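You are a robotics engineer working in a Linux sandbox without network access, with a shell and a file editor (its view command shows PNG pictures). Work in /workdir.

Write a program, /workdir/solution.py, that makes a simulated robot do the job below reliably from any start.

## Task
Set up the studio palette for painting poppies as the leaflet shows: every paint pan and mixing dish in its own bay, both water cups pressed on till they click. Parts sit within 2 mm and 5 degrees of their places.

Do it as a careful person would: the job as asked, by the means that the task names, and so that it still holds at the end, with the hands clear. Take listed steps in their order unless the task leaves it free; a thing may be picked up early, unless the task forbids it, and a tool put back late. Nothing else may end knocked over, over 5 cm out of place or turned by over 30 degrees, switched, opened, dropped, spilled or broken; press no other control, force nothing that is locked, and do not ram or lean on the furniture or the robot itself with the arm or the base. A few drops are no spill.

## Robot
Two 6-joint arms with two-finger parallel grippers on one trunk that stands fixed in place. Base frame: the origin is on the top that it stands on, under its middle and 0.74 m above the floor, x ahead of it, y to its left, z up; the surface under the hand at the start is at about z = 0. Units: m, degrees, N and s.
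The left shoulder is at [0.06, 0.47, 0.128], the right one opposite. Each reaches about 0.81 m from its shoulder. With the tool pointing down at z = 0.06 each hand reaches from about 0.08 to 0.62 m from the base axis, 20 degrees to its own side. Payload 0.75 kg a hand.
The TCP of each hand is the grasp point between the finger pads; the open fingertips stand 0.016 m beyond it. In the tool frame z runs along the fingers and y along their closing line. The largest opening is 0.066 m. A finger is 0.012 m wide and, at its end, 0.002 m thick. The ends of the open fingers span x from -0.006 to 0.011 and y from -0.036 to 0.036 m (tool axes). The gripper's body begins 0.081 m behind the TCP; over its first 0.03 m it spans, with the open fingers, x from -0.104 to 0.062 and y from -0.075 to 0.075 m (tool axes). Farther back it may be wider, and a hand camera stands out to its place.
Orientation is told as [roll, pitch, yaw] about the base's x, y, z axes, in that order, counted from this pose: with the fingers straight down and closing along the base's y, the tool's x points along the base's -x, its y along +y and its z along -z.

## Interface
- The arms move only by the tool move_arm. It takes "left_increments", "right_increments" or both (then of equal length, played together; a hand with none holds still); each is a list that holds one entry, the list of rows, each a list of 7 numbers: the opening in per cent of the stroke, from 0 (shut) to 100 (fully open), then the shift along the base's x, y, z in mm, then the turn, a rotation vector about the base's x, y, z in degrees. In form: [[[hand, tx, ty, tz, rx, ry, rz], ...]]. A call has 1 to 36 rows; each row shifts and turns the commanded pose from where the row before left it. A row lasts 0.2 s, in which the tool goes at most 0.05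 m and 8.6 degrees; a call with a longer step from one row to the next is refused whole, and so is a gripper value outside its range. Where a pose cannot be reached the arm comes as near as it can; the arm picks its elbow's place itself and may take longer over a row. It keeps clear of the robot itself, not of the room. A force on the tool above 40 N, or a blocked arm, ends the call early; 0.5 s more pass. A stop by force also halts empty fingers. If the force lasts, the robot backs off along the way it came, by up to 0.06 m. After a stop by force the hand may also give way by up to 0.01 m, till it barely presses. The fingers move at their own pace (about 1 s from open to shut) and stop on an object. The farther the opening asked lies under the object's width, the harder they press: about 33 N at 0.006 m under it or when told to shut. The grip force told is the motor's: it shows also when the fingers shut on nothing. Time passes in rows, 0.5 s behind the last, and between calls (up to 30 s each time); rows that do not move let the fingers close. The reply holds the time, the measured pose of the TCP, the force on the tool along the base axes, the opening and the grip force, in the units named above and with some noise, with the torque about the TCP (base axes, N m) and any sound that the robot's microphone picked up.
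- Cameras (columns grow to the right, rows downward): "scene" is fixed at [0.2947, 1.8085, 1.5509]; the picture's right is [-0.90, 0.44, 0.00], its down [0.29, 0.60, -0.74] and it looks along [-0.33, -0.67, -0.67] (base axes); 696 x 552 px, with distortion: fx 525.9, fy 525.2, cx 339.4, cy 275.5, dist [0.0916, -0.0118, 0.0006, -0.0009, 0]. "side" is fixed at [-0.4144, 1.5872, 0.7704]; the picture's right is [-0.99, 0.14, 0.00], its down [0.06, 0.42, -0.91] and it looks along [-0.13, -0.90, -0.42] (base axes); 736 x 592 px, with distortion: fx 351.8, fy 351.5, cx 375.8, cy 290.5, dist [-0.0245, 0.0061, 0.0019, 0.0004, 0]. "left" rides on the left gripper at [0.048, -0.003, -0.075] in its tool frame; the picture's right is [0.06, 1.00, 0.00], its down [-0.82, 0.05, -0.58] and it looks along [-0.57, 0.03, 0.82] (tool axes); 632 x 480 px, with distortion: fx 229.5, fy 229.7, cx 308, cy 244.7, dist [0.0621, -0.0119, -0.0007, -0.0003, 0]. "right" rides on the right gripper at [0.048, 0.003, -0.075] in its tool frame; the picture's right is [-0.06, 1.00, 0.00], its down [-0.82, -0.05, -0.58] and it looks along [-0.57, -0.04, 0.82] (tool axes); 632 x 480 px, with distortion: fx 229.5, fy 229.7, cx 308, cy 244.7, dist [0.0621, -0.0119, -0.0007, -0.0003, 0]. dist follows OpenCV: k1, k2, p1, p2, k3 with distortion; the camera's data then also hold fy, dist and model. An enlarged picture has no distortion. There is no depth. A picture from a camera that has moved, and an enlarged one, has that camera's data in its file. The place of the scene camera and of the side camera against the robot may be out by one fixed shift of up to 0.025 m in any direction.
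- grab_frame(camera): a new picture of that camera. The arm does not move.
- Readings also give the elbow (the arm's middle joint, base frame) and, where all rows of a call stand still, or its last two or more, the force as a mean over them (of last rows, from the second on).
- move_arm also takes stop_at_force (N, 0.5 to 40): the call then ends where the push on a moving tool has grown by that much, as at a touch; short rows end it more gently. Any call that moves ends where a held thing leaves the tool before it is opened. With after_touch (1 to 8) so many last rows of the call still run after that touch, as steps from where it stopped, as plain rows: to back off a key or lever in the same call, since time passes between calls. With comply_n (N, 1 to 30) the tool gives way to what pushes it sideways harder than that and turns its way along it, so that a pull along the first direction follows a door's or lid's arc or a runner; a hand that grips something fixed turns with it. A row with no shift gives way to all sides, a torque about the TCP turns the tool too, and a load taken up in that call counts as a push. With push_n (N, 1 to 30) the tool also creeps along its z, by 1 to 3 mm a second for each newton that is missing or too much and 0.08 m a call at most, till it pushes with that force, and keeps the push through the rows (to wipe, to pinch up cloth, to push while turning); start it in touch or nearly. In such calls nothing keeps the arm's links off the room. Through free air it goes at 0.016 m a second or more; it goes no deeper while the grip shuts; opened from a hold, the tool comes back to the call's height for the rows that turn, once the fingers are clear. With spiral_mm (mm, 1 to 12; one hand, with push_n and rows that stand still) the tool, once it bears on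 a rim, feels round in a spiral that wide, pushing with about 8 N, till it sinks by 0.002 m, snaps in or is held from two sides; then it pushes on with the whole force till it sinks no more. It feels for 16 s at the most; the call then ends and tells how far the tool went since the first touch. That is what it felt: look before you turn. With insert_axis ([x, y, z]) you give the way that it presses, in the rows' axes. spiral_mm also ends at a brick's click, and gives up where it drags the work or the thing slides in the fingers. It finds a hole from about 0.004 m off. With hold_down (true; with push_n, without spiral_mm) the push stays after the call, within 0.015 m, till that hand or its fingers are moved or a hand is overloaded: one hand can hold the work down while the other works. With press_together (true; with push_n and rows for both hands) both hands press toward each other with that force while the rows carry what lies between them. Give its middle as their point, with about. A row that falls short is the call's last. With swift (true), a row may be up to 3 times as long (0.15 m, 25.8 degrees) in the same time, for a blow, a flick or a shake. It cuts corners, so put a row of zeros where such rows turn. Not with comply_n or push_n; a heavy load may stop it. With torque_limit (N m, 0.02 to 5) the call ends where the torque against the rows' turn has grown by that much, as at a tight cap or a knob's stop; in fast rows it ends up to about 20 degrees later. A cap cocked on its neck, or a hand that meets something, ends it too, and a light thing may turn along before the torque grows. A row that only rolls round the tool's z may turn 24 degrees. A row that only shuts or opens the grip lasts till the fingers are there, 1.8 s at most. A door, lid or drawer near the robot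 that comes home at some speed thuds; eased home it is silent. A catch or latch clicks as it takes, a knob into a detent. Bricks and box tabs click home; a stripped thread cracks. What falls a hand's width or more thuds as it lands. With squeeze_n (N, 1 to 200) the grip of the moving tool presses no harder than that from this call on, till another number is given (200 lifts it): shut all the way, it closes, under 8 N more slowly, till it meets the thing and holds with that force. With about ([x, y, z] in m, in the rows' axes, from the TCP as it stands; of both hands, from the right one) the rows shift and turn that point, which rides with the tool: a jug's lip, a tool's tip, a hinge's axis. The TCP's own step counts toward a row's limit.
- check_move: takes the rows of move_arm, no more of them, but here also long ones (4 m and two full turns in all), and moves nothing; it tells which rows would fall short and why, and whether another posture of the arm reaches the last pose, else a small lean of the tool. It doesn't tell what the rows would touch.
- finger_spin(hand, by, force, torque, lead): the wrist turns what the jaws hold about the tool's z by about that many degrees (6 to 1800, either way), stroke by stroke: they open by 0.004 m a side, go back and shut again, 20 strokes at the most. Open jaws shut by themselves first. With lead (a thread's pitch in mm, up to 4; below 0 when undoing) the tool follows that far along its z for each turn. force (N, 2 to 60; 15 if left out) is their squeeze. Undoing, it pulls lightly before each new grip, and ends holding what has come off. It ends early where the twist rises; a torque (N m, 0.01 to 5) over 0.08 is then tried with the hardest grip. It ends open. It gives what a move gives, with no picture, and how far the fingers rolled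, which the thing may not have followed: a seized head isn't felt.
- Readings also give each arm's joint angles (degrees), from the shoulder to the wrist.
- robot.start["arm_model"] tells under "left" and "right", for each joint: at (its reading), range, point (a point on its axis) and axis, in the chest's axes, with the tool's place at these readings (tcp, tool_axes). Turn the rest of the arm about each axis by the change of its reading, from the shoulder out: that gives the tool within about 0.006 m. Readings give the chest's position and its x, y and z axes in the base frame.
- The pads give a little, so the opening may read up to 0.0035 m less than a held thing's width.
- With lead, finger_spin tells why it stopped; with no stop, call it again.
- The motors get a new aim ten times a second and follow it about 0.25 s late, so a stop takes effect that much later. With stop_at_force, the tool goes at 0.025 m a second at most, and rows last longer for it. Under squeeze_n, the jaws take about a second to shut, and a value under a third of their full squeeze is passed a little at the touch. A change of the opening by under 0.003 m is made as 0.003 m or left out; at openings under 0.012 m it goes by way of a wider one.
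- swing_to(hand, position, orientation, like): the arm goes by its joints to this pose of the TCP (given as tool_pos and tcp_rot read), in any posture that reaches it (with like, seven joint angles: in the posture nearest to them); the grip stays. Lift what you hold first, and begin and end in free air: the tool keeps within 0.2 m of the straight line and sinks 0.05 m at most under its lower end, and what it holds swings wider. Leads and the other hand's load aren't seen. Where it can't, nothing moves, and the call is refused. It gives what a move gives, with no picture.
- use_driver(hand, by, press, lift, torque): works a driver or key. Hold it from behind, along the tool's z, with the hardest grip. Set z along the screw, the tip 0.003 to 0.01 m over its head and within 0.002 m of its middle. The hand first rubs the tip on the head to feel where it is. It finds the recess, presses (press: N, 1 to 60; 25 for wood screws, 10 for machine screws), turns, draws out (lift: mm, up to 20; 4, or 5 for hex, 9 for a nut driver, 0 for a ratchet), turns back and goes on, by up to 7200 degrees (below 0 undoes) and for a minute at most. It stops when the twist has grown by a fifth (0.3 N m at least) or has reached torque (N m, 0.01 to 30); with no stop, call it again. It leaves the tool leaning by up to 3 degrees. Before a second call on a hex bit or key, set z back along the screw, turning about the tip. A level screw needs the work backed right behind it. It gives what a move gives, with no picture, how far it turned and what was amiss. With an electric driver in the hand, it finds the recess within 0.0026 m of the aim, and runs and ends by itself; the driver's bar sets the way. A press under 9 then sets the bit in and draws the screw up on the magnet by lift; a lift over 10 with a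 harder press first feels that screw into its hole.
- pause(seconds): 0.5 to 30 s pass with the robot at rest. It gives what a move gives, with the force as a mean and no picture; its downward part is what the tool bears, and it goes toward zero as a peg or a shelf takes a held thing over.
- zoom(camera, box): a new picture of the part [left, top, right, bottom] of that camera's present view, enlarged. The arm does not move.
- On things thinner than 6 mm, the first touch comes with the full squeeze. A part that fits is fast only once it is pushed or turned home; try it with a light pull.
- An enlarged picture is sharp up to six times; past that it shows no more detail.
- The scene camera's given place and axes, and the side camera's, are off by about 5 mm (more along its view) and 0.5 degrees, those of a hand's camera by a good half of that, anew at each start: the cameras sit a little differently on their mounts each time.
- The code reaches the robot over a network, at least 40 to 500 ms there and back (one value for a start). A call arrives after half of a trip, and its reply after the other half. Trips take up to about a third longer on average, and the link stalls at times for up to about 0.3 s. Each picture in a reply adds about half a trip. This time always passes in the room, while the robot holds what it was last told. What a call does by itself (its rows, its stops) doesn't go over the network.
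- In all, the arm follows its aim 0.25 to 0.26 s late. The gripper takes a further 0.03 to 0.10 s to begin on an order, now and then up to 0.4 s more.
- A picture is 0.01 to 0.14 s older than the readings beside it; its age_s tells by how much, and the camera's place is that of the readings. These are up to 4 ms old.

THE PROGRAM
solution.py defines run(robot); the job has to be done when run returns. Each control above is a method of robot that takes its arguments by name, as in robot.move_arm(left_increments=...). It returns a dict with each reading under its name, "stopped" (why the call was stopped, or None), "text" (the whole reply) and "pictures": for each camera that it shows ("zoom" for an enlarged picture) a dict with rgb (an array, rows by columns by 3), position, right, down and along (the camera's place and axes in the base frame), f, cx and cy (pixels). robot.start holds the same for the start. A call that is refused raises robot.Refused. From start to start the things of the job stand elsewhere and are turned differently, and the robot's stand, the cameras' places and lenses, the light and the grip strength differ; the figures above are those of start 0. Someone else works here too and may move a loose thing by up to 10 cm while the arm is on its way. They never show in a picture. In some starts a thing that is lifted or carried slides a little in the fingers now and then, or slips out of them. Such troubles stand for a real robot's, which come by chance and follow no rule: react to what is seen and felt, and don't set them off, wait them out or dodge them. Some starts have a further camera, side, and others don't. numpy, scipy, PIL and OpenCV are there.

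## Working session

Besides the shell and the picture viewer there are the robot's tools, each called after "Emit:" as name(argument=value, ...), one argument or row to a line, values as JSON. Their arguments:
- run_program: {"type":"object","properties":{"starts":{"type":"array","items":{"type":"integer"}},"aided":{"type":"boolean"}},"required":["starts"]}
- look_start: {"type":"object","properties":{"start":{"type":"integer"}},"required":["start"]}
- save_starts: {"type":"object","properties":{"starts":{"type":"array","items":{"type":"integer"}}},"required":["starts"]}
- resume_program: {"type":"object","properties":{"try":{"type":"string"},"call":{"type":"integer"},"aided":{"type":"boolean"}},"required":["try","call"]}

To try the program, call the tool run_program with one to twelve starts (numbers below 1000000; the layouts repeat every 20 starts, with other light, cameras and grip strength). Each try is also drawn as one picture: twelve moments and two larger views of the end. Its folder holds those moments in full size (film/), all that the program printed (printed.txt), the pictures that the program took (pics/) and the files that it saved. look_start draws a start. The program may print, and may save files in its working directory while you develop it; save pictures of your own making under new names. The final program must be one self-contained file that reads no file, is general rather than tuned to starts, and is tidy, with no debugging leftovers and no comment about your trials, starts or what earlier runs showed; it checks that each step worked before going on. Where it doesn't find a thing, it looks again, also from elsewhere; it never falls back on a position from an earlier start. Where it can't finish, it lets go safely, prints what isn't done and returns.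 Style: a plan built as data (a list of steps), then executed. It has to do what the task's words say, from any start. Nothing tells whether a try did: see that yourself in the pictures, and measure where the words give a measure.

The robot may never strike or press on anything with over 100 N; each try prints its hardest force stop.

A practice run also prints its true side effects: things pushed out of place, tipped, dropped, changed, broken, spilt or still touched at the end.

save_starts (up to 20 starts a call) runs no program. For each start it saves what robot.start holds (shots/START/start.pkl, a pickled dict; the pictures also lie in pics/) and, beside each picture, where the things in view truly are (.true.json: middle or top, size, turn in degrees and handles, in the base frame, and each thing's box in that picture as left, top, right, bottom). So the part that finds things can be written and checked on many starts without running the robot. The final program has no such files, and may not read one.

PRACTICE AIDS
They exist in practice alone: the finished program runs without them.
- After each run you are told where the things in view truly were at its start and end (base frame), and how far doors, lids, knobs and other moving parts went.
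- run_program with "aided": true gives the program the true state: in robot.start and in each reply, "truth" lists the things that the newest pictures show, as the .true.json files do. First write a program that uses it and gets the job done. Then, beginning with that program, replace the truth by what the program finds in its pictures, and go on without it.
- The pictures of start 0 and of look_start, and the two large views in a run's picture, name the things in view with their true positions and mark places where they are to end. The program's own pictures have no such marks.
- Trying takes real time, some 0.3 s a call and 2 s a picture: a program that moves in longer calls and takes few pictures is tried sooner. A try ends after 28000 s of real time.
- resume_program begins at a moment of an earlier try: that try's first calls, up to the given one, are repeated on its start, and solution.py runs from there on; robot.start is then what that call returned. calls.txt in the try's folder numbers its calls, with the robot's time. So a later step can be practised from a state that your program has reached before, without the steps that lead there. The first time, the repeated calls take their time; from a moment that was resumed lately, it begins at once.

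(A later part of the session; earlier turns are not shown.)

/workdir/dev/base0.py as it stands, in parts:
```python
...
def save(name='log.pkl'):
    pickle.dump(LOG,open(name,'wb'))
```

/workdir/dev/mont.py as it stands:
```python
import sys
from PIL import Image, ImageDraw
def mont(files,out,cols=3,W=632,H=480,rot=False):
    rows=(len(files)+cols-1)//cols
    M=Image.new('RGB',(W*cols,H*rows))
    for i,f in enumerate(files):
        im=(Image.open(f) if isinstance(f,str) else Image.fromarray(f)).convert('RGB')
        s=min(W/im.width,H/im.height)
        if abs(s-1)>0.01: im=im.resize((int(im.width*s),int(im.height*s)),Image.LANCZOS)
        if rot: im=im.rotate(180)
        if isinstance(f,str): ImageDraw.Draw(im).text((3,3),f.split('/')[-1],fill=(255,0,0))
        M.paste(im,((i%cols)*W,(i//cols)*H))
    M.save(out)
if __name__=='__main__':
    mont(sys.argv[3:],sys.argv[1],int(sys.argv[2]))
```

View /workdir/v/a.png

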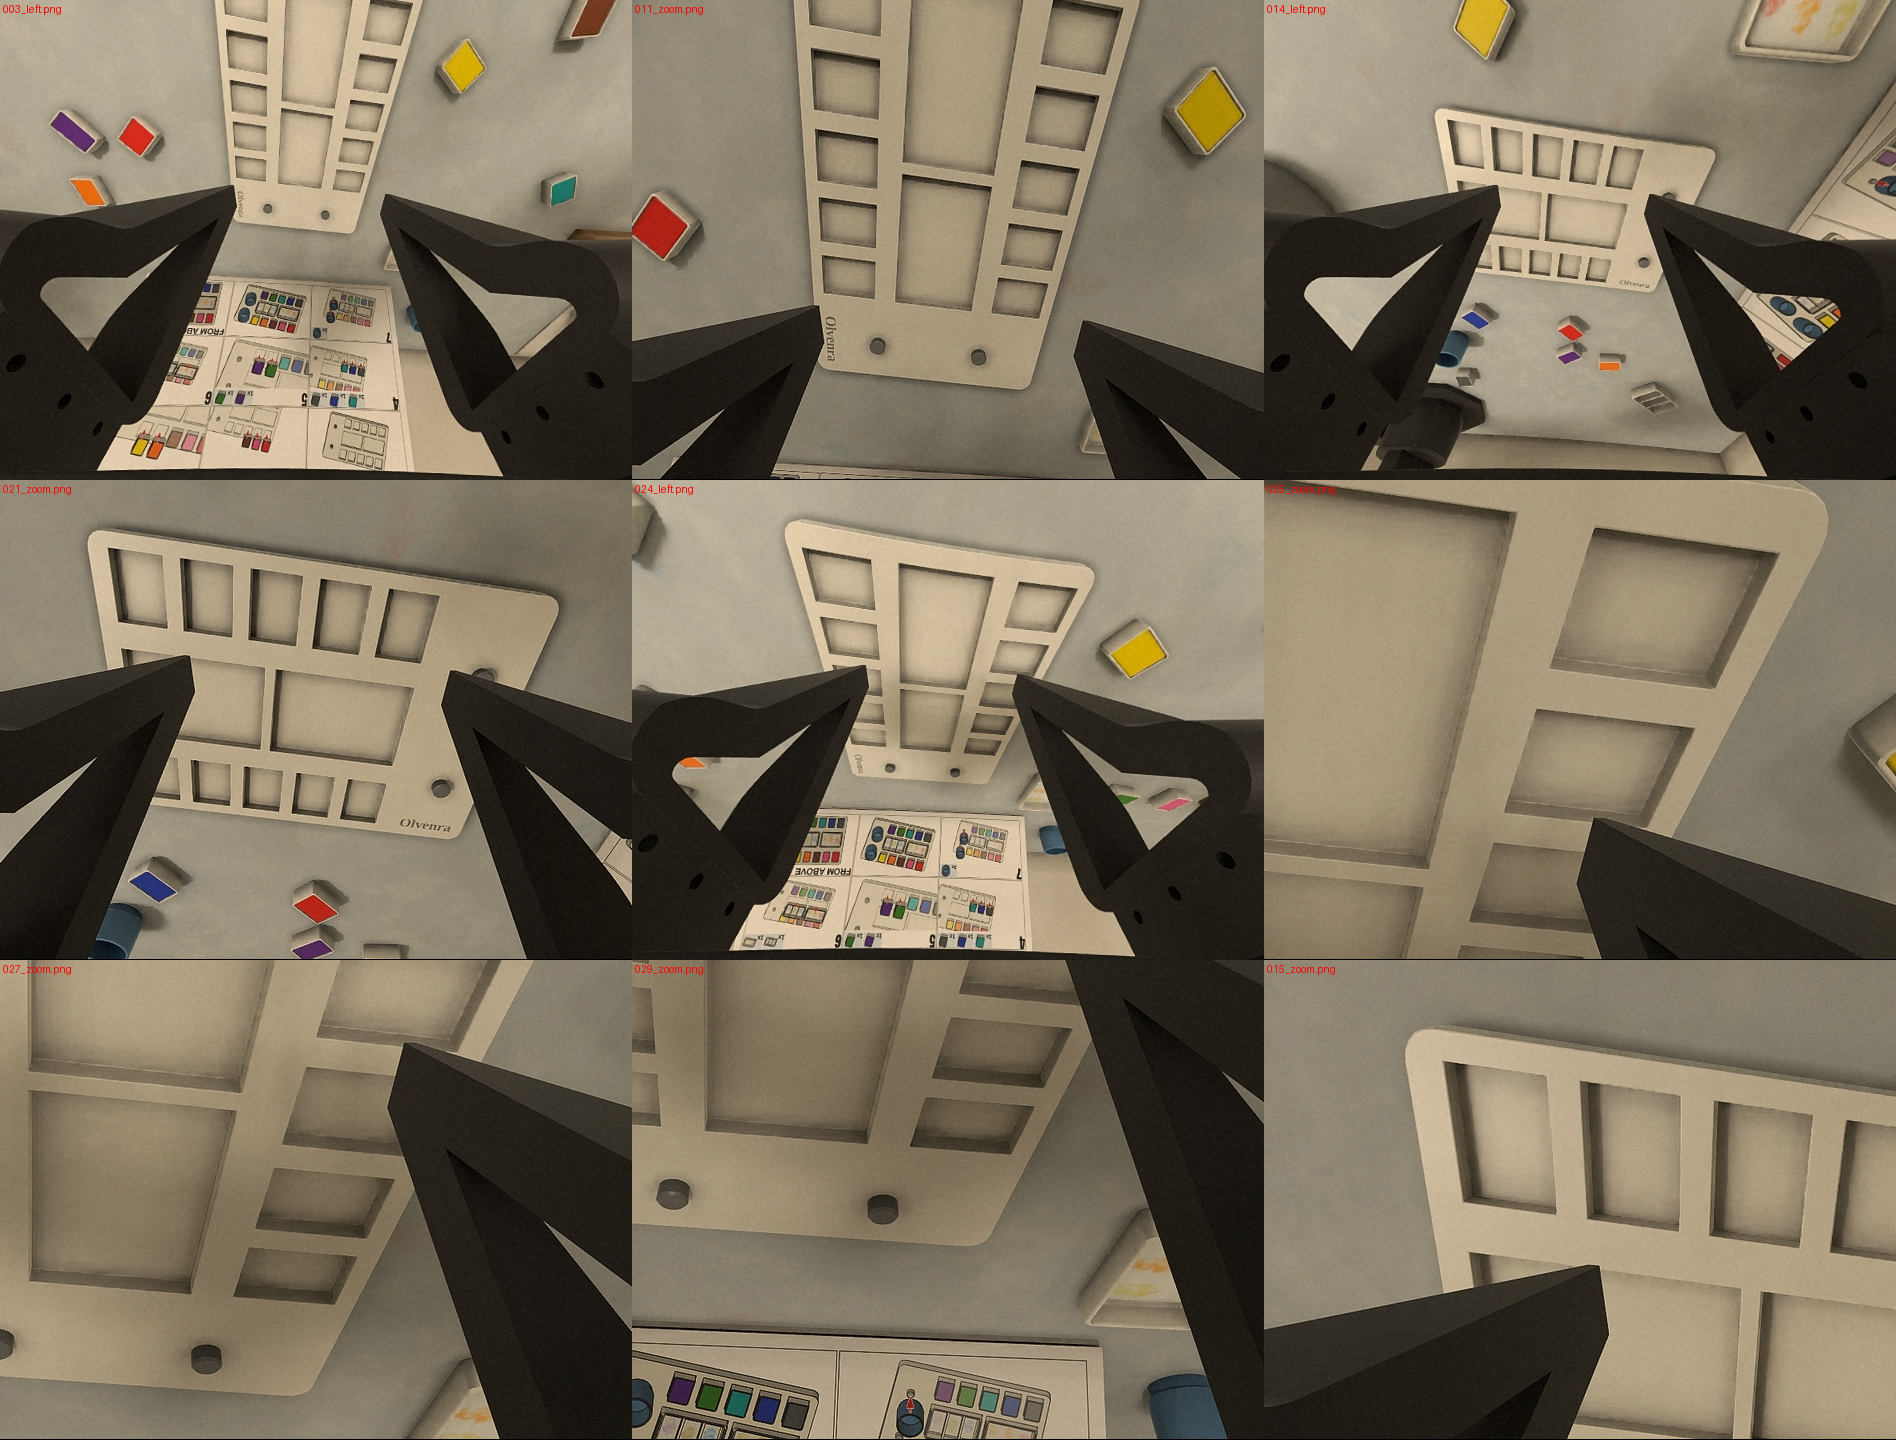

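View /workdir/v/b.png

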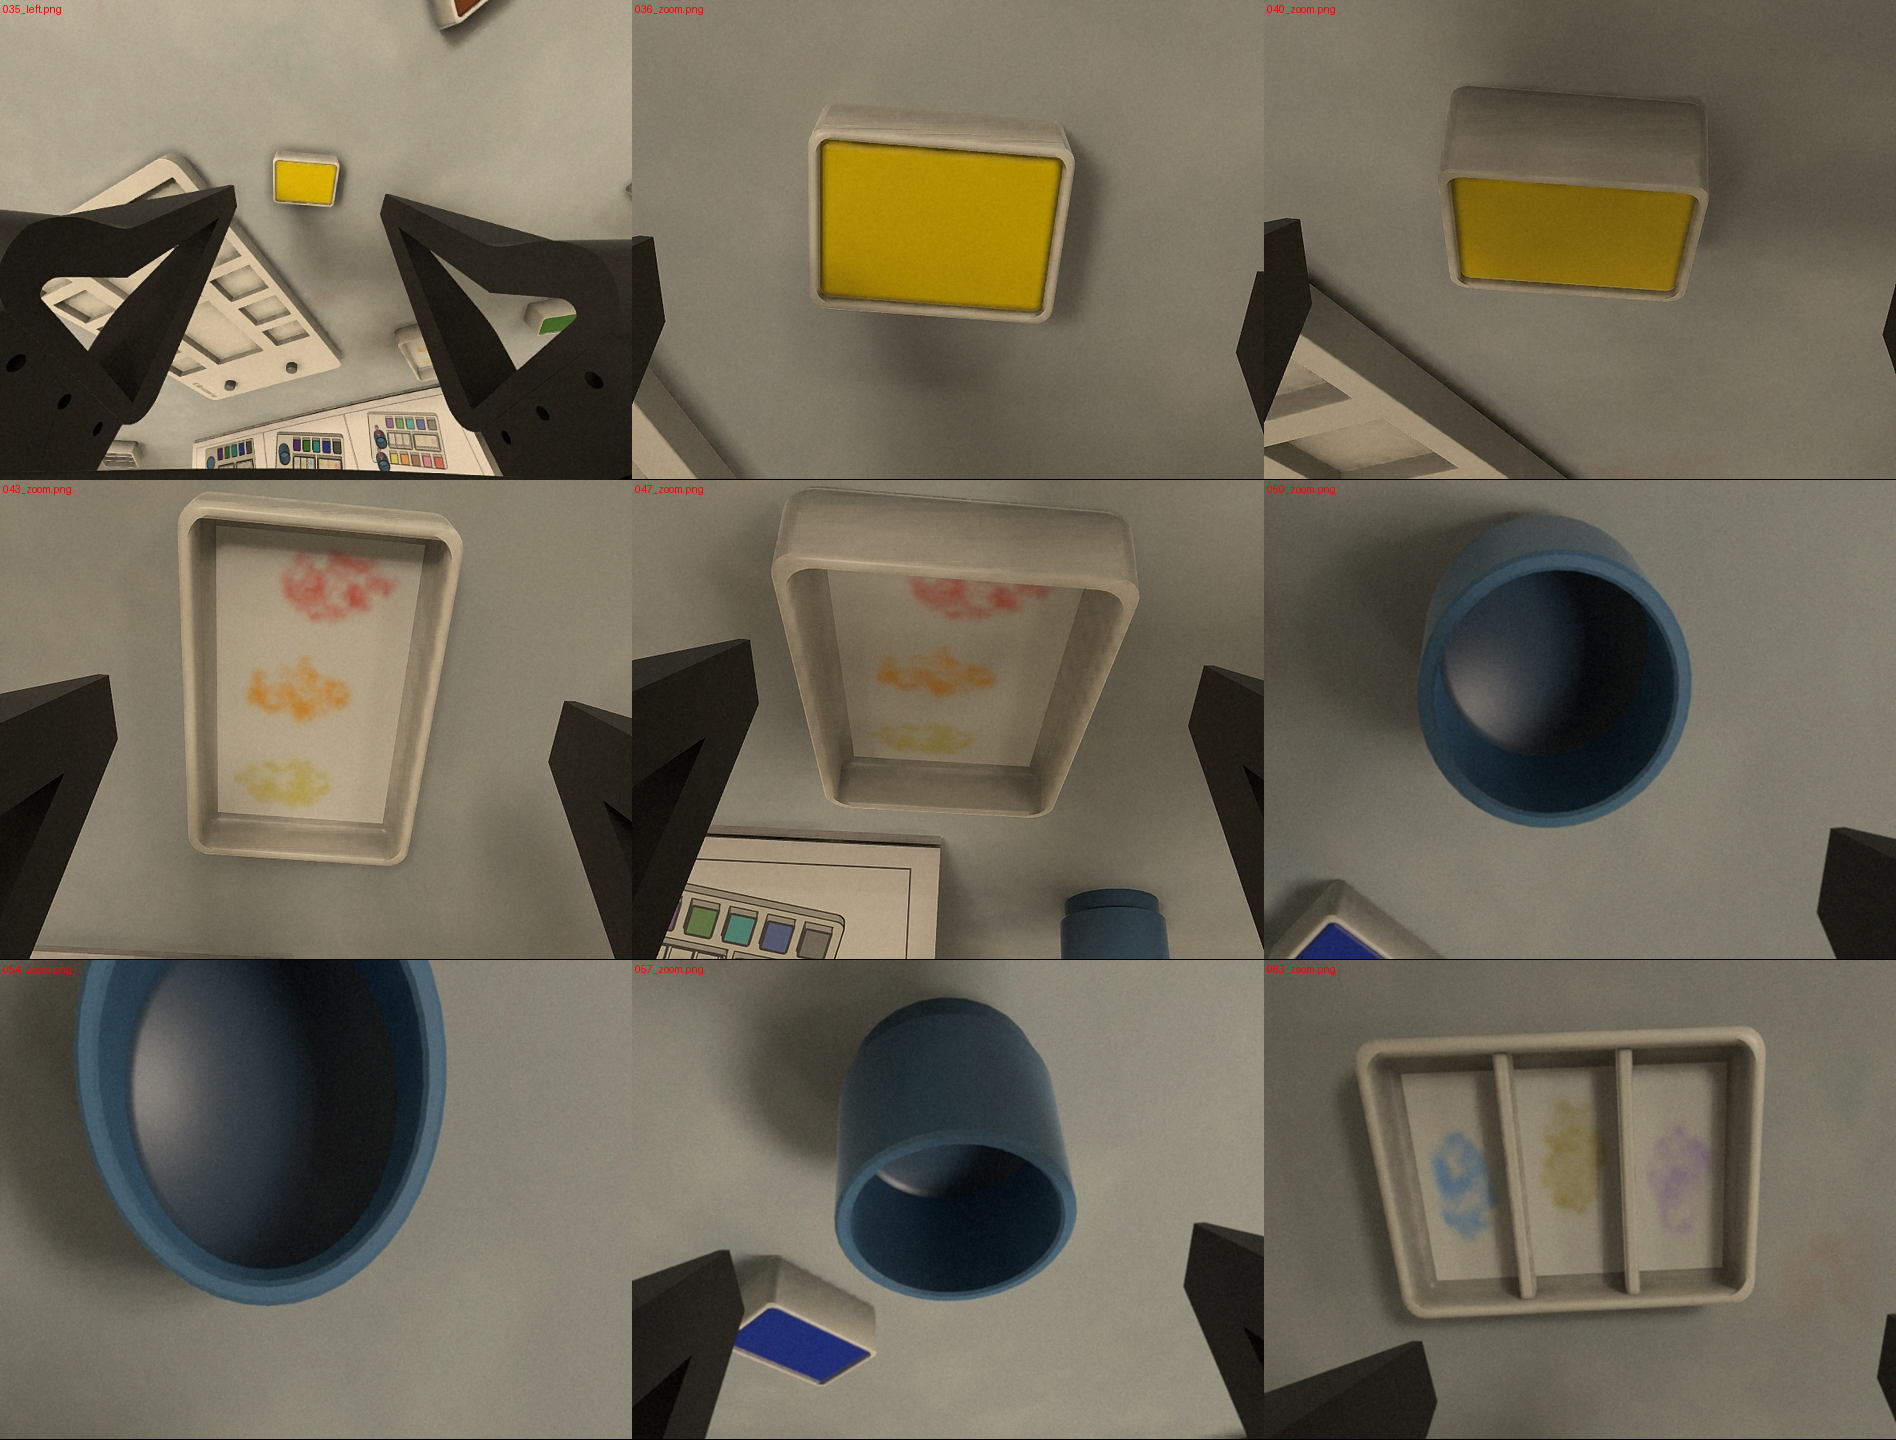

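View /workdir/runs/004_start6/film.png

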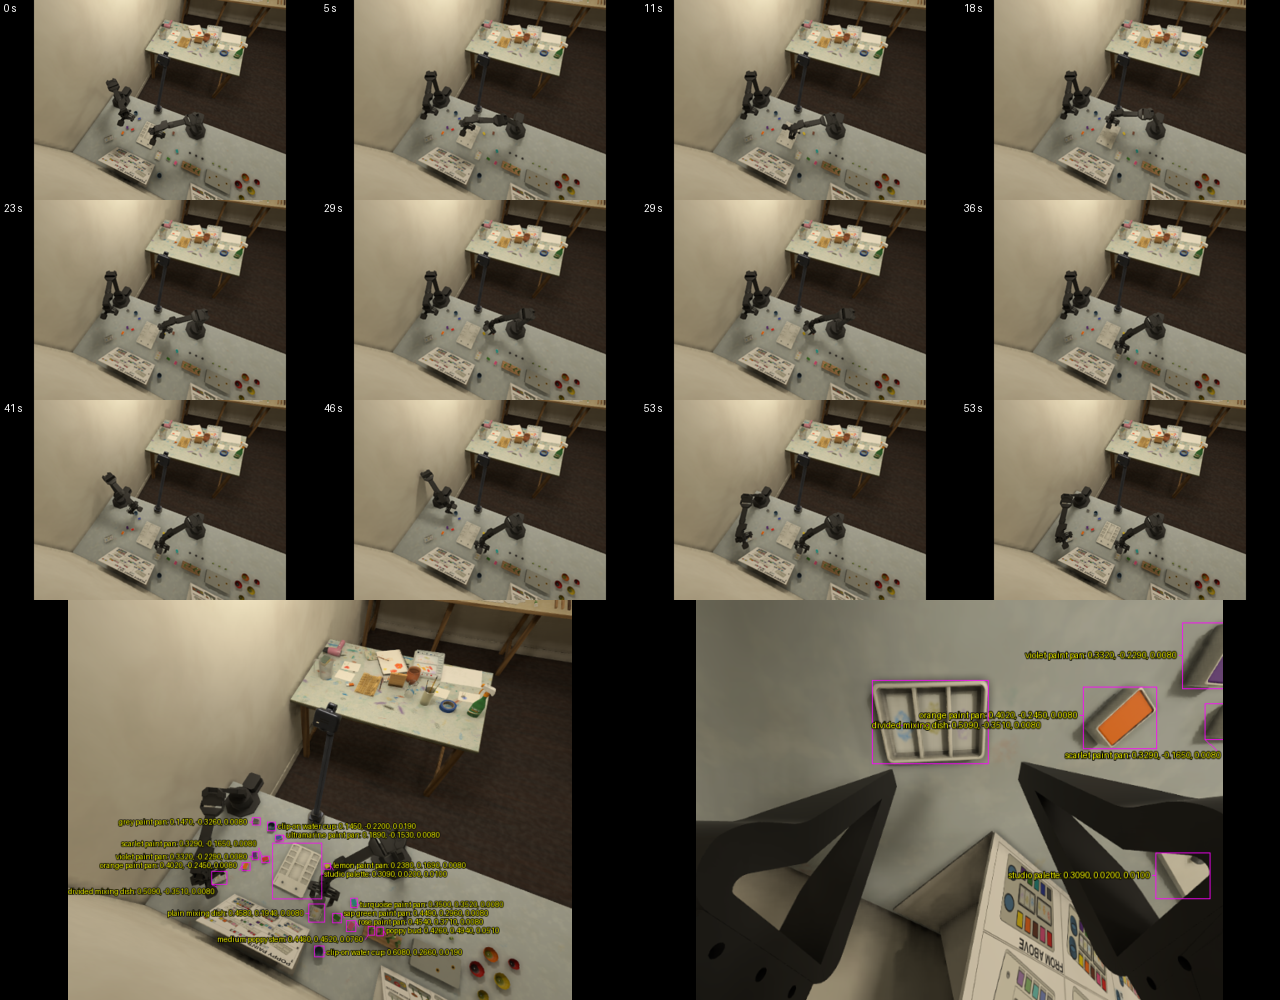

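```bash
cd /workdir; cat > dev/vis0.py <<'E'
import numpy as np, cv2, pickle
from scipy.spatial.transform import Rotation as Rot
from scipy import ndimage as ndi
from scipy.optimize import least_squares
def T(R=np.eye(3),p=(0,0,0)):
    M=np.eye(4); M[:3,:3]=R; M[:3,3]=p; return M
def inv(M): return T(M[:3,:3].T,-M[:3,:3].T@M[:3,3])
def Rz(a): return Rot.from_euler('z',a,degrees=True).as_matrix()
def ap(M,P): return np.asarray(P)@M[:3,:3].T+M[:3,3]
def ex(v): return T(Rot.from_rotvec(v[3:]).as_matrix(),v[:3])
class View:
    def __init__(s,p):
        s.rgb=p['rgb']; s.f=p['f']; s.fy=p.get('fy',p['f']); s.cx=p['cx']; s.cy=p['cy']; s.dist=np.array(p.get('dist',[0]*5),float)
        U,_,V=np.linalg.svd(np.array([p['right'],p['down'],p['along']]).T)
        s.pose=T(U@V,p['position']); s.h,s.w=s.rgb.shape[:2]
    def proj(s,X):
        x=X[...,0]/X[...,2]; y=X[...,1]/X[...,2]; r2=x*x+y*y; k1,k2,p1,p2,k3=s.dist
        k=1+k1*r2+k2*r2*r2
        return np.stack([s.f*(x*k+2*p1*x*y+p2*(r2+2*x*x))+s.cx, s.fy*(y*k+p1*(r2+2*y*y)+2*p2*x*y)+s.cy],-1)
def load(run):
    return pickle.load(open(f'/workdir/runs/{run}/log.pkl','rb'))
E
python3 - <<'E'
import sys; sys.path.insert(0,'dev')
from vis0 import *
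from PIL import Image
im=np.array(Image.open('runs/004_start6/pics/021_zoom.png').convert('RGB'))
big=cv2.resize(im,None,fx=3,fy=3,interpolation=cv2.INTER_CUBIC)
Image.fromarray(big[100:1150,200:1800]).save('v/a.png')
E
```

```text
(no output)
```

View /workdir/v/a.png

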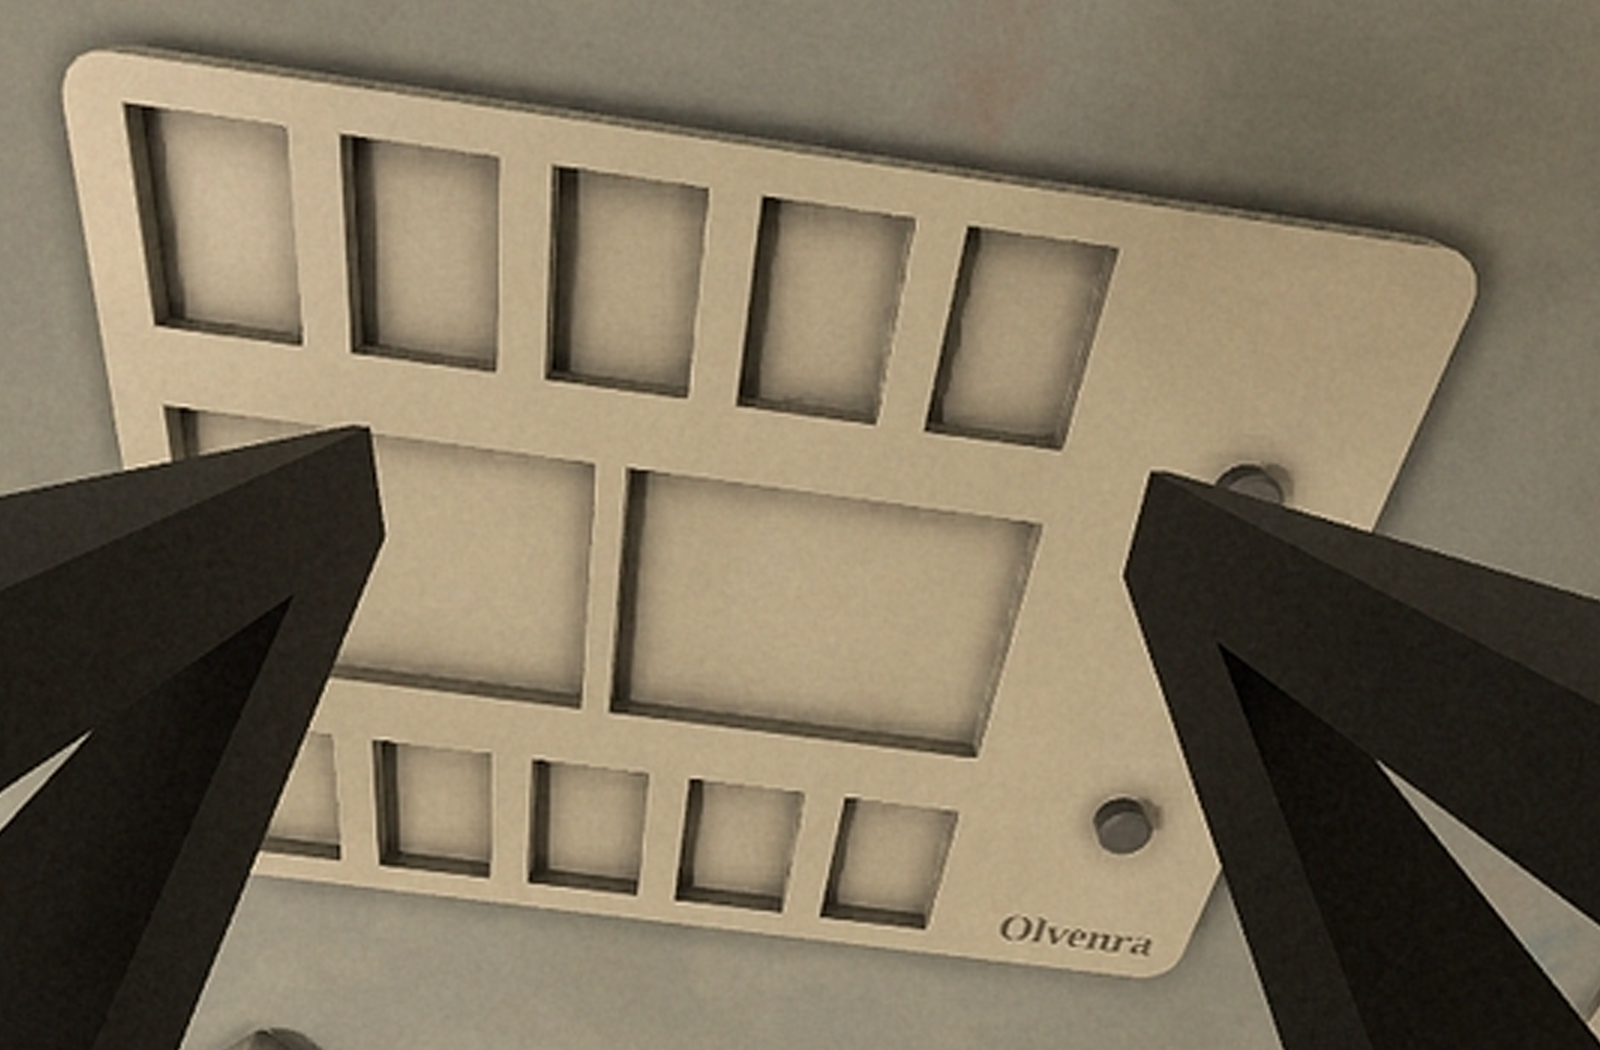

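```bash
cd /workdir; python3 - <<'E'
import numpy as np, cv2
def line(a,b): return np.cross([*a,1],[*b,1])
def X(l,m): v=np.cross(l,m); return v[:2]/v[2]
t=line((150,57),(1400,240)); l=line((66,120),(120,460)); r=line((1468,315),(1218,878)); b=line((260,876),(1120,975))
H=cv2.getPerspectiveTransform(np.float32([X(t,l),X(t,r),X(b,r),X(b,l)]),np.float32([[-123,88],[123,88],[123,-88],[-123,-88]]))
pts=[(123,102),(288,127),(303,346),(156,325),(341,135),(499,158),(969,227),(1118,248),(1062,451),(926,430),(165,406),(595,463),(582,709),(627,468),(1042,523),(976,758),(610,712),(373,740),(493,754),(490,877),(380,865),(846,798),(958,812),(925,929),(820,916),(1124,823)]
for p in pts: print(p,cv2.perspectiveTransform(np.float32([[p]]),H)[0,0].round(1))
E
```

```text
(123, 102) [-112.9   80.6]
(288, 127) [-85.5  80.4]
(303, 346) [-85.5  43.5]
(156, 325) [-112.4   43.7]
(341, 135) [-76.6  80.4]
(499, 158) [-49.8  80.3]
(969, 227) [31.7 80.2]
(1118, 248) [58.2 80.2]
(1062, 451) [58.4 43.1]
(926, 430) [31.9 43.6]
(165, 406) [-112.7   28.3]
(595, 463) [-30.3  28.3]
(582, 709) [-29.6 -28.6]
(627, 468) [-24.   28.2]
(1042, 523) [58.5 28.2]
(976, 758) [ 58.6 -28.7]
(610, 712) [-23.5 -28.4]
(373, 740) [-75.9 -43.6]
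(493, 754) [-48.9 -43.5]
(490, 877) [-49.1 -79.8]
(380, 865) [-75.6 -80.1]
(846, 798) [ 31.8 -43.8]
(958, 812) [ 58. -44.]
(925, 929) [ 58.  -80.3]
(820, 916) [ 31.7 -80.1]
(1124, 823) [ 96.3 -41.4]
```

```bash
cd /workdir; cat >> dev/vis0.py <<'E'
def logim(rgb):
    return np.log(rgb.astype(np.float32).mean(2)+8)
def seg(a,b,step,trim=0.0015):
    a=np.array(a,float); b=np.array(b,float); L=np.linalg.norm(b-a); t=(b-a)/L
    n=max(2,int((L-2*trim)/step)+1)
    return a+np.linspace(trim,L-trim,n)[:,None]*t, np.tile(t,(n,1))
def rect(cx,cy,w,h,z,step,trim=0.0015,sign=1):
    c=[(cx-w/2,cy-h/2,z),(cx+w/2,cy-h/2,z),(cx+w/2,cy+h/2,z),(cx-w/2,cy+h/2,z)]
    P,N=[],[]
    for i in range(4):
        p,t=seg(c[i],c[(i+1)%4],step,trim); P.append(p); N.append(sign*np.stack([t[:,1],-t[:,0],0*t[:,0]],1))
    return np.vstack(P),np.vstack(N)
def normals(v,M,P,N):
    Tn=np.cross([0,0,1.],N)
    uv=v.proj(ap(M,P)); t=v.proj(ap(M,P+1e-4*Tn))-uv; o=v.proj(ap(M,P+1e-4*N))-uv
    n=np.stack([t[:,1],-t[:,0]],1); n/=np.linalg.norm(n,axis=1,keepdims=True); n*=np.sign((n*o).sum(1))[:,None]
    return uv,n
def profile(img,uv,n,L,taps=(-2,-1,0,1,2),ds=0.5):
    s=np.arange(-L-3,L+3.01,ds); t=np.stack([-n[:,1],n[:,0]],1)
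    acc=0
    for k in taps:
        xy=(uv+k*t)[:,None]+s[None,:,None]*n[:,None]
        acc=acc+cv2.remap(img,xy[...,0].astype(np.float32),xy[...,1].astype(np.float32),cv2.INTER_LINEAR,borderMode=cv2.BORDER_REPLICATE)
    return s,acc/len(taps)
def search(img,uv,n,L,sig=0.9):
    s,p=profile(img,uv,n,L)
    g=ndi.gaussian_filter1d(p,sig/0.5,axis=1,order=1)/0.5
    g=g[:,6:-6]; s=s[6:-6]
    i=np.argmax(g*np.exp(-0.5*(s/L)**2),1).clip(1,len(s)-2); k=np.arange(len(i))
    a,b,c=g[k,i-1],g[k,i],g[k,i+1]
    d=np.clip(0.5*(a-c)/np.minimum(a-2*b+c,-1e-9),-1,1)
    return s[i]+0.5*d,b
E
cat > dev/cal_pal.py <<'E'
import sys; sys.path.insert(0,'dev')
from vis0 import *
from mont import mont
L=[e for e in load('004_start6') if e['kind']=='pic'][:24]
th0=np.array([36,-27,62,26.8,36.8,-27,44.2,82.8,56.8,246,176.])
def model(th):
    th=th/1000; P,N=[],[]
    for sy in(1,-1):
        for i in range(-2,3):
            # fixed sample counts
            p,n=rect(0,0,.0268,.0368,0,.003); p=p*[th[3]/.0268,th[4]/.0368,1]+[th[1]+i*th[0],sy*th[2],0]; P.append(p);N.append(n)
    for sx in(1,-1):
        p,n=rect(0,0,.0828,.0568,0,.003); p=p*[th[7]/.0828,th[8]/.0568,1]+[th[5]+sx*th[6],0,0]; P.append(p);N.append(n)
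    p,n=rect(0,0,.246,.176,0,.003,.012,-1); p=p*[th[9]/.246,th[10]/.176,1]; P.append(p);N.append(n)
    return np.vstack(P),np.vstack(N)
P,N=model(th0)
Wp=T(Rz(-2),(0.309,0.02,0.012))
def ok(v,uv):
    g=ndi.minimum_filter(cv2.GaussianBlur(v.rgb.mean(2),(0,0),2),13)
    m=(uv[:,0]>4)&(uv[:,0]<v.w-5)&(uv[:,1]>4)&(uv[:,1]<v.h-5)
    m[m]=g[uv[m,1].astype(int),uv[m,0].astype(int)]>45
    return m
def fit(v,M,Ls):
    img=logim(v.rgb)
    for Lr in Ls:
        uv,n=normals(v,M,P,N); m=ok(v,uv); d,st=search(img,uv[m],n[m],Lr)
        g=st>0.015; tgt=(uv[m]+d[:,None]*n[m])[g]; idx=np.where(m)[0][g]
        f=lambda x:((v.proj(ap(M@ex(x),P[idx]))-tgt)*n[idx]).sum(1)
        r=least_squares(f,np.zeros(6),loss='cauchy',f_scale=max(0.4,Lr/5),x_scale=[.001]*3+[.01]*3); M=M@ex(r.x)
    return M,idx,tgt,n[idx],r.fun
res=[];ims=[]
for g in range(3):
    v=View(L[g*8]['pic']); M0=inv(v.pose)@Wp
    best=None
    for du in np.arange(-.12,.121,.02):
      for dv in np.arange(-.12,.121,.02):
        M=T(Rot.from_rotvec([du,dv,0]).as_matrix())@M0
        uv,n=normals(v,M,P,N); m=(uv[:,0]>4)&(uv[:,0]<v.w-5)&(uv[:,1]>4)&(uv[:,1]<v.h-5); d,st=search(logim(v.rgb),uv[m],n[m],3)
        sc=np.minimum(st,0.08).clip(0).sum()
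        if best is None or sc>best[0]: best=(sc,M)
    M=fit(v,best[1],[8,8,6,6,4,4,3,2,2])[0]
    true=Wp@inv(M); E=true[:3,:3]@v.pose[:3,:3].T
    print('group',g,'cam err',((true[:3,3]-v.pose[:3,3])*1000).round(1),Rot.from_matrix(E).as_rotvec(degrees=True).round(2))
    for e in L[g*8:g*8+8]:
        w=View(e['pic']); Mi,idx,tgt,n,r=fit(w,M,[5,3,2,2])
        print(len(idx),np.median(abs(r)).round(3),((inv(Mi)[:3,3]-inv(M)[:3,3])*1000).round(2),Rot.from_matrix(Mi[:3,:3]@M[:3,:3].T).as_rotvec(degrees=True).round(2))
        if e['box'] is not None: res.append((w,Mi,idx,tgt,n))
        im=w.rgb.copy()
        for p,rr in zip(tgt,r): cv2.circle(im,tuple(np.round(p).astype(int)),1,(0,255,0) if abs(rr)<0.7 else (255,0,0),-1)
        ims.append(im)
mont(ims[::3][:9],'v/a.png')
def f(x):
    th=x[:11].copy(); th[0]=36
    P,_=model(th); out=[[x[0]-36]]
    for i,(w,M,idx,tgt,n) in enumerate(res):
        out.append(((w.proj(ap(M@ex(x[11+6*i:17+6*i]/1000),P[idx]))-tgt)*n).sum(1))
    return np.concatenate(out)
r=least_squares(f,np.r_[th0,np.zeros(6*len(res))],loss='cauchy',f_scale=0.4)
print(r.x[:11].round(2),np.median(abs(r.fun)))
pickle.dump([(w,M@ex(r.x[11+6*i:17+6*i]/1000)) for i,(w,M,*_) in enumerate(res)],open('dev/palviews.pkl','wb'))
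E
python3 dev/cal_pal.py
```

```text
group 0 cam err [ 2.3 -1.9  4.3] [ 0.68 -0.24  2.2 ]
698 0.134 [ 0. -0.  0.] [-0. -0. -0.]
274 0.264 [-0.74 -6.26 -2.  ] [ 0.25 -0.9  -0.72]
295 0.259 [-0.15 -0.62 -0.36] [-0.03 -0.03  0.  ]
358 0.273 [ 1.65 -2.66 -0.25] [-0.31 -0.4  -0.24]
366 0.291 [ 1.33 -0.29  0.09] [-0.3   0.01 -0.02]
263 0.151 [ 0.13 -0.72 -0.03] [-0.06 -0.04 -0.03]
267 0.149 [-0.21 -0.73 -0.34] [ 0.01 -0.04 -0.01]
662 0.133 [ 0.39 -0.45 -0.05] [-0.1  -0.01 -0.02]
group 1 cam err [-0.4 -2.   4.8] [ 0.68 -0.14  1.85]
714 0.116 [-0. -0. -0.] [-0. -0. -0.]
285 0.283 [-0.91 -0.23  0.72] [-0.16 -0.16 -0.1 ]
306 0.192 [-0.05 -0.3   0.21] [-0.14  0.02  0.02]
343 0.284 [0.73 0.03 0.02] [-0.14  0.23  0.1 ]
375 0.195 [-1.13  0.48 -0.98] [ 0.15 -0.15  0.04]
198 0.265 [-0.28 -0.25  0.52] [-0.2   0.01  0.02]
260 0.174 [-1.89  0.49 -1.24] [ 0.21 -0.32  0.03]
670 0.12 [-0.3   0.32  0.33] [-0.02 -0.03  0.03]
group 2 cam err [ 1.9 -3.4  5.1] [ 0.25 -0.35  1.9 ]
709 0.106 [-0. -0. -0.] [ 0. -0. -0.]
208 0.375 [ 1.3  -0.7   0.65] [-0.42 -0.18  0.1 ]
196 0.508 [1.45 0.57 0.66] [-0.49  0.23 -0.13]
342 0.302 [ 0.03 -0.77  1.51] [-0.3  -0.03  0.09]
309 0.244 [ 0.02 -0.05 -0.61] [0.02 0.12 0.08]
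264 0.21 [ 0.12 -0.98 -0.09] [-0.05 -0.11  0.03]
240 0.194 [-0.   -0.47 -0.26] [-0.01  0.01  0.11]
586 0.168 [ 0.13 -0.29 -0.04] [-0.04 -0.01  0.05]
[ 36.   -27.09  61.98  26.96  37.01 -27.11  44.49  82.94  57.02 245.73
 175.72] 0.07581361086644492
```

View /workdir/v/a.png

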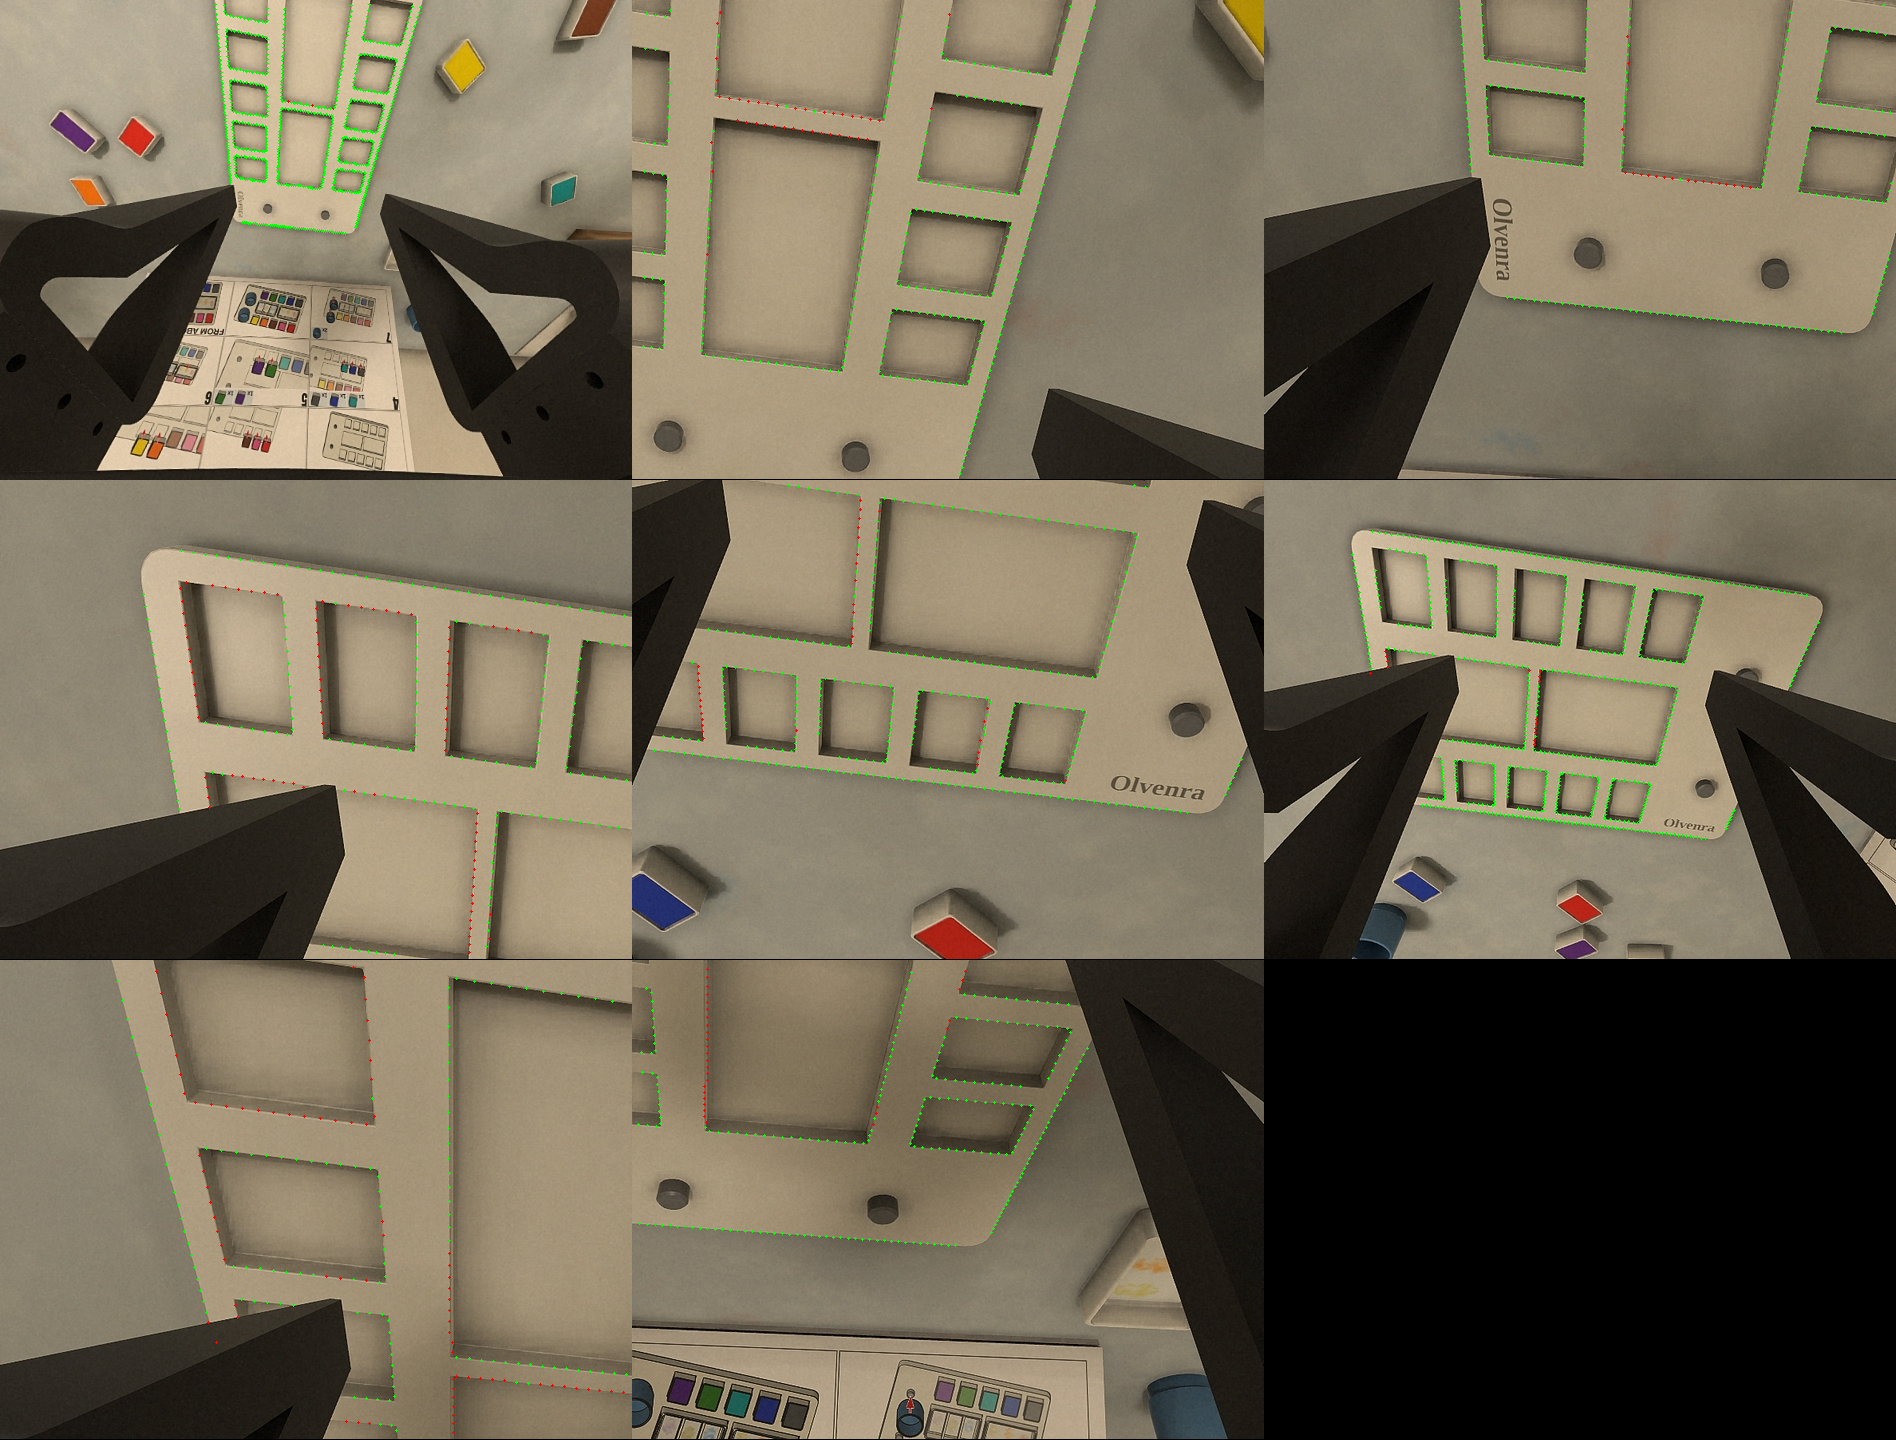

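```bash
cd /workdir; cat > dev/cal2.py <<'E'
import sys; sys.path.insert(0,'dev')
from vis0 import *
from mont import mont
V=pickle.load(open('dev/palviews.pkl','rb'))
def warp(v,M,o,ex_,ey,w,h,s=0.00004):
    g=np.array(o)+np.arange(w)[None,:,None]*s*np.array(ex_)+np.arange(h)[:,None,None]*s*np.array(ey)
    uv=v.proj(ap(M,g)).astype(np.float32)
    im=cv2.remap(v.rgb,uv[...,0],uv[...,1],cv2.INTER_CUBIC)
    im=np.clip(im*1.4,0,255).astype(np.uint8)
    k=int(0.001/s)
    for y in range(0,h,k): cv2.line(im,(0,y),(12 if (y//k)%5 else 30,y),(255,0,0),1)
    for x in range(0,w,k): cv2.line(im,(x,0),(x,12 if (x//k)%5 else 30),(255,0,0),1)
    return im
ims=[]
for i,(v,M) in enumerate(V): print(i,(inv(M)[:3,3]*1000).round(0))
# far wall of dish bay 2 (x=+59), z from +5 down
v,M=V[18]; ims.append(warp(v,M,(0.059,-0.0125,0.005),(0,1,0),(0,0,-1),625,475))
v,M=V[18]; ims.append(warp(v,M,(0.0585,0.050,0.005),(0,1,0),(0,0,-1),625,475))
# pegs at top z=8
for i,y in((18,0.042),(18,-0.042),(4,0.042),(11,-0.042)):
    v,M=V[i]; ims.append(warp(v,M,(0.0835+0.0025,y-0.010,0.008),(1,0,0),(0,1,0),625,475))
v,M=V[18]; ims.append(warp(v,M,(0.096,0.032,0.015),(0,1,0),(0,0,-1),625,475))
v,M=V[14]; ims.append(warp(v,M,(-0.123,0.06,0.005),(0,1,0),(0,0,-1),625,475))
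v,M=V[7]; ims.append(warp(v,M,(-0.1,0.088,0.005),(1,0,0),(0,0,-1),625,475))
mont(ims,'v/a.png')
E
python3 dev/cal2.py
```

```text
0 [-54.  -6. 289.]
1 [-54.  -5. 289.]
2 [-54.  -5. 289.]
3 [-54.  -6. 289.]
4 [-54.  -5. 289.]
5 [-54.  -5. 289.]
6 [-54.  -5. 289.]
7 [ -4. 116. 222.]
8 [ -4. 115. 223.]
9 [ -4. 116. 222.]
10 [ -4. 115. 223.]
11 [ -5. 115. 223.]
12 [ -5. 115. 223.]
13 [ -4. 115. 223.]
14 [-148.   -7.  161.]
15 [-148.   -8.  161.]
16 [-148.   -8.  161.]
17 [-148.   -8.  160.]
18 [-148.   -8.  161.]
19 [-148.   -8.  161.]
20 [-148.   -8.  161.]
```

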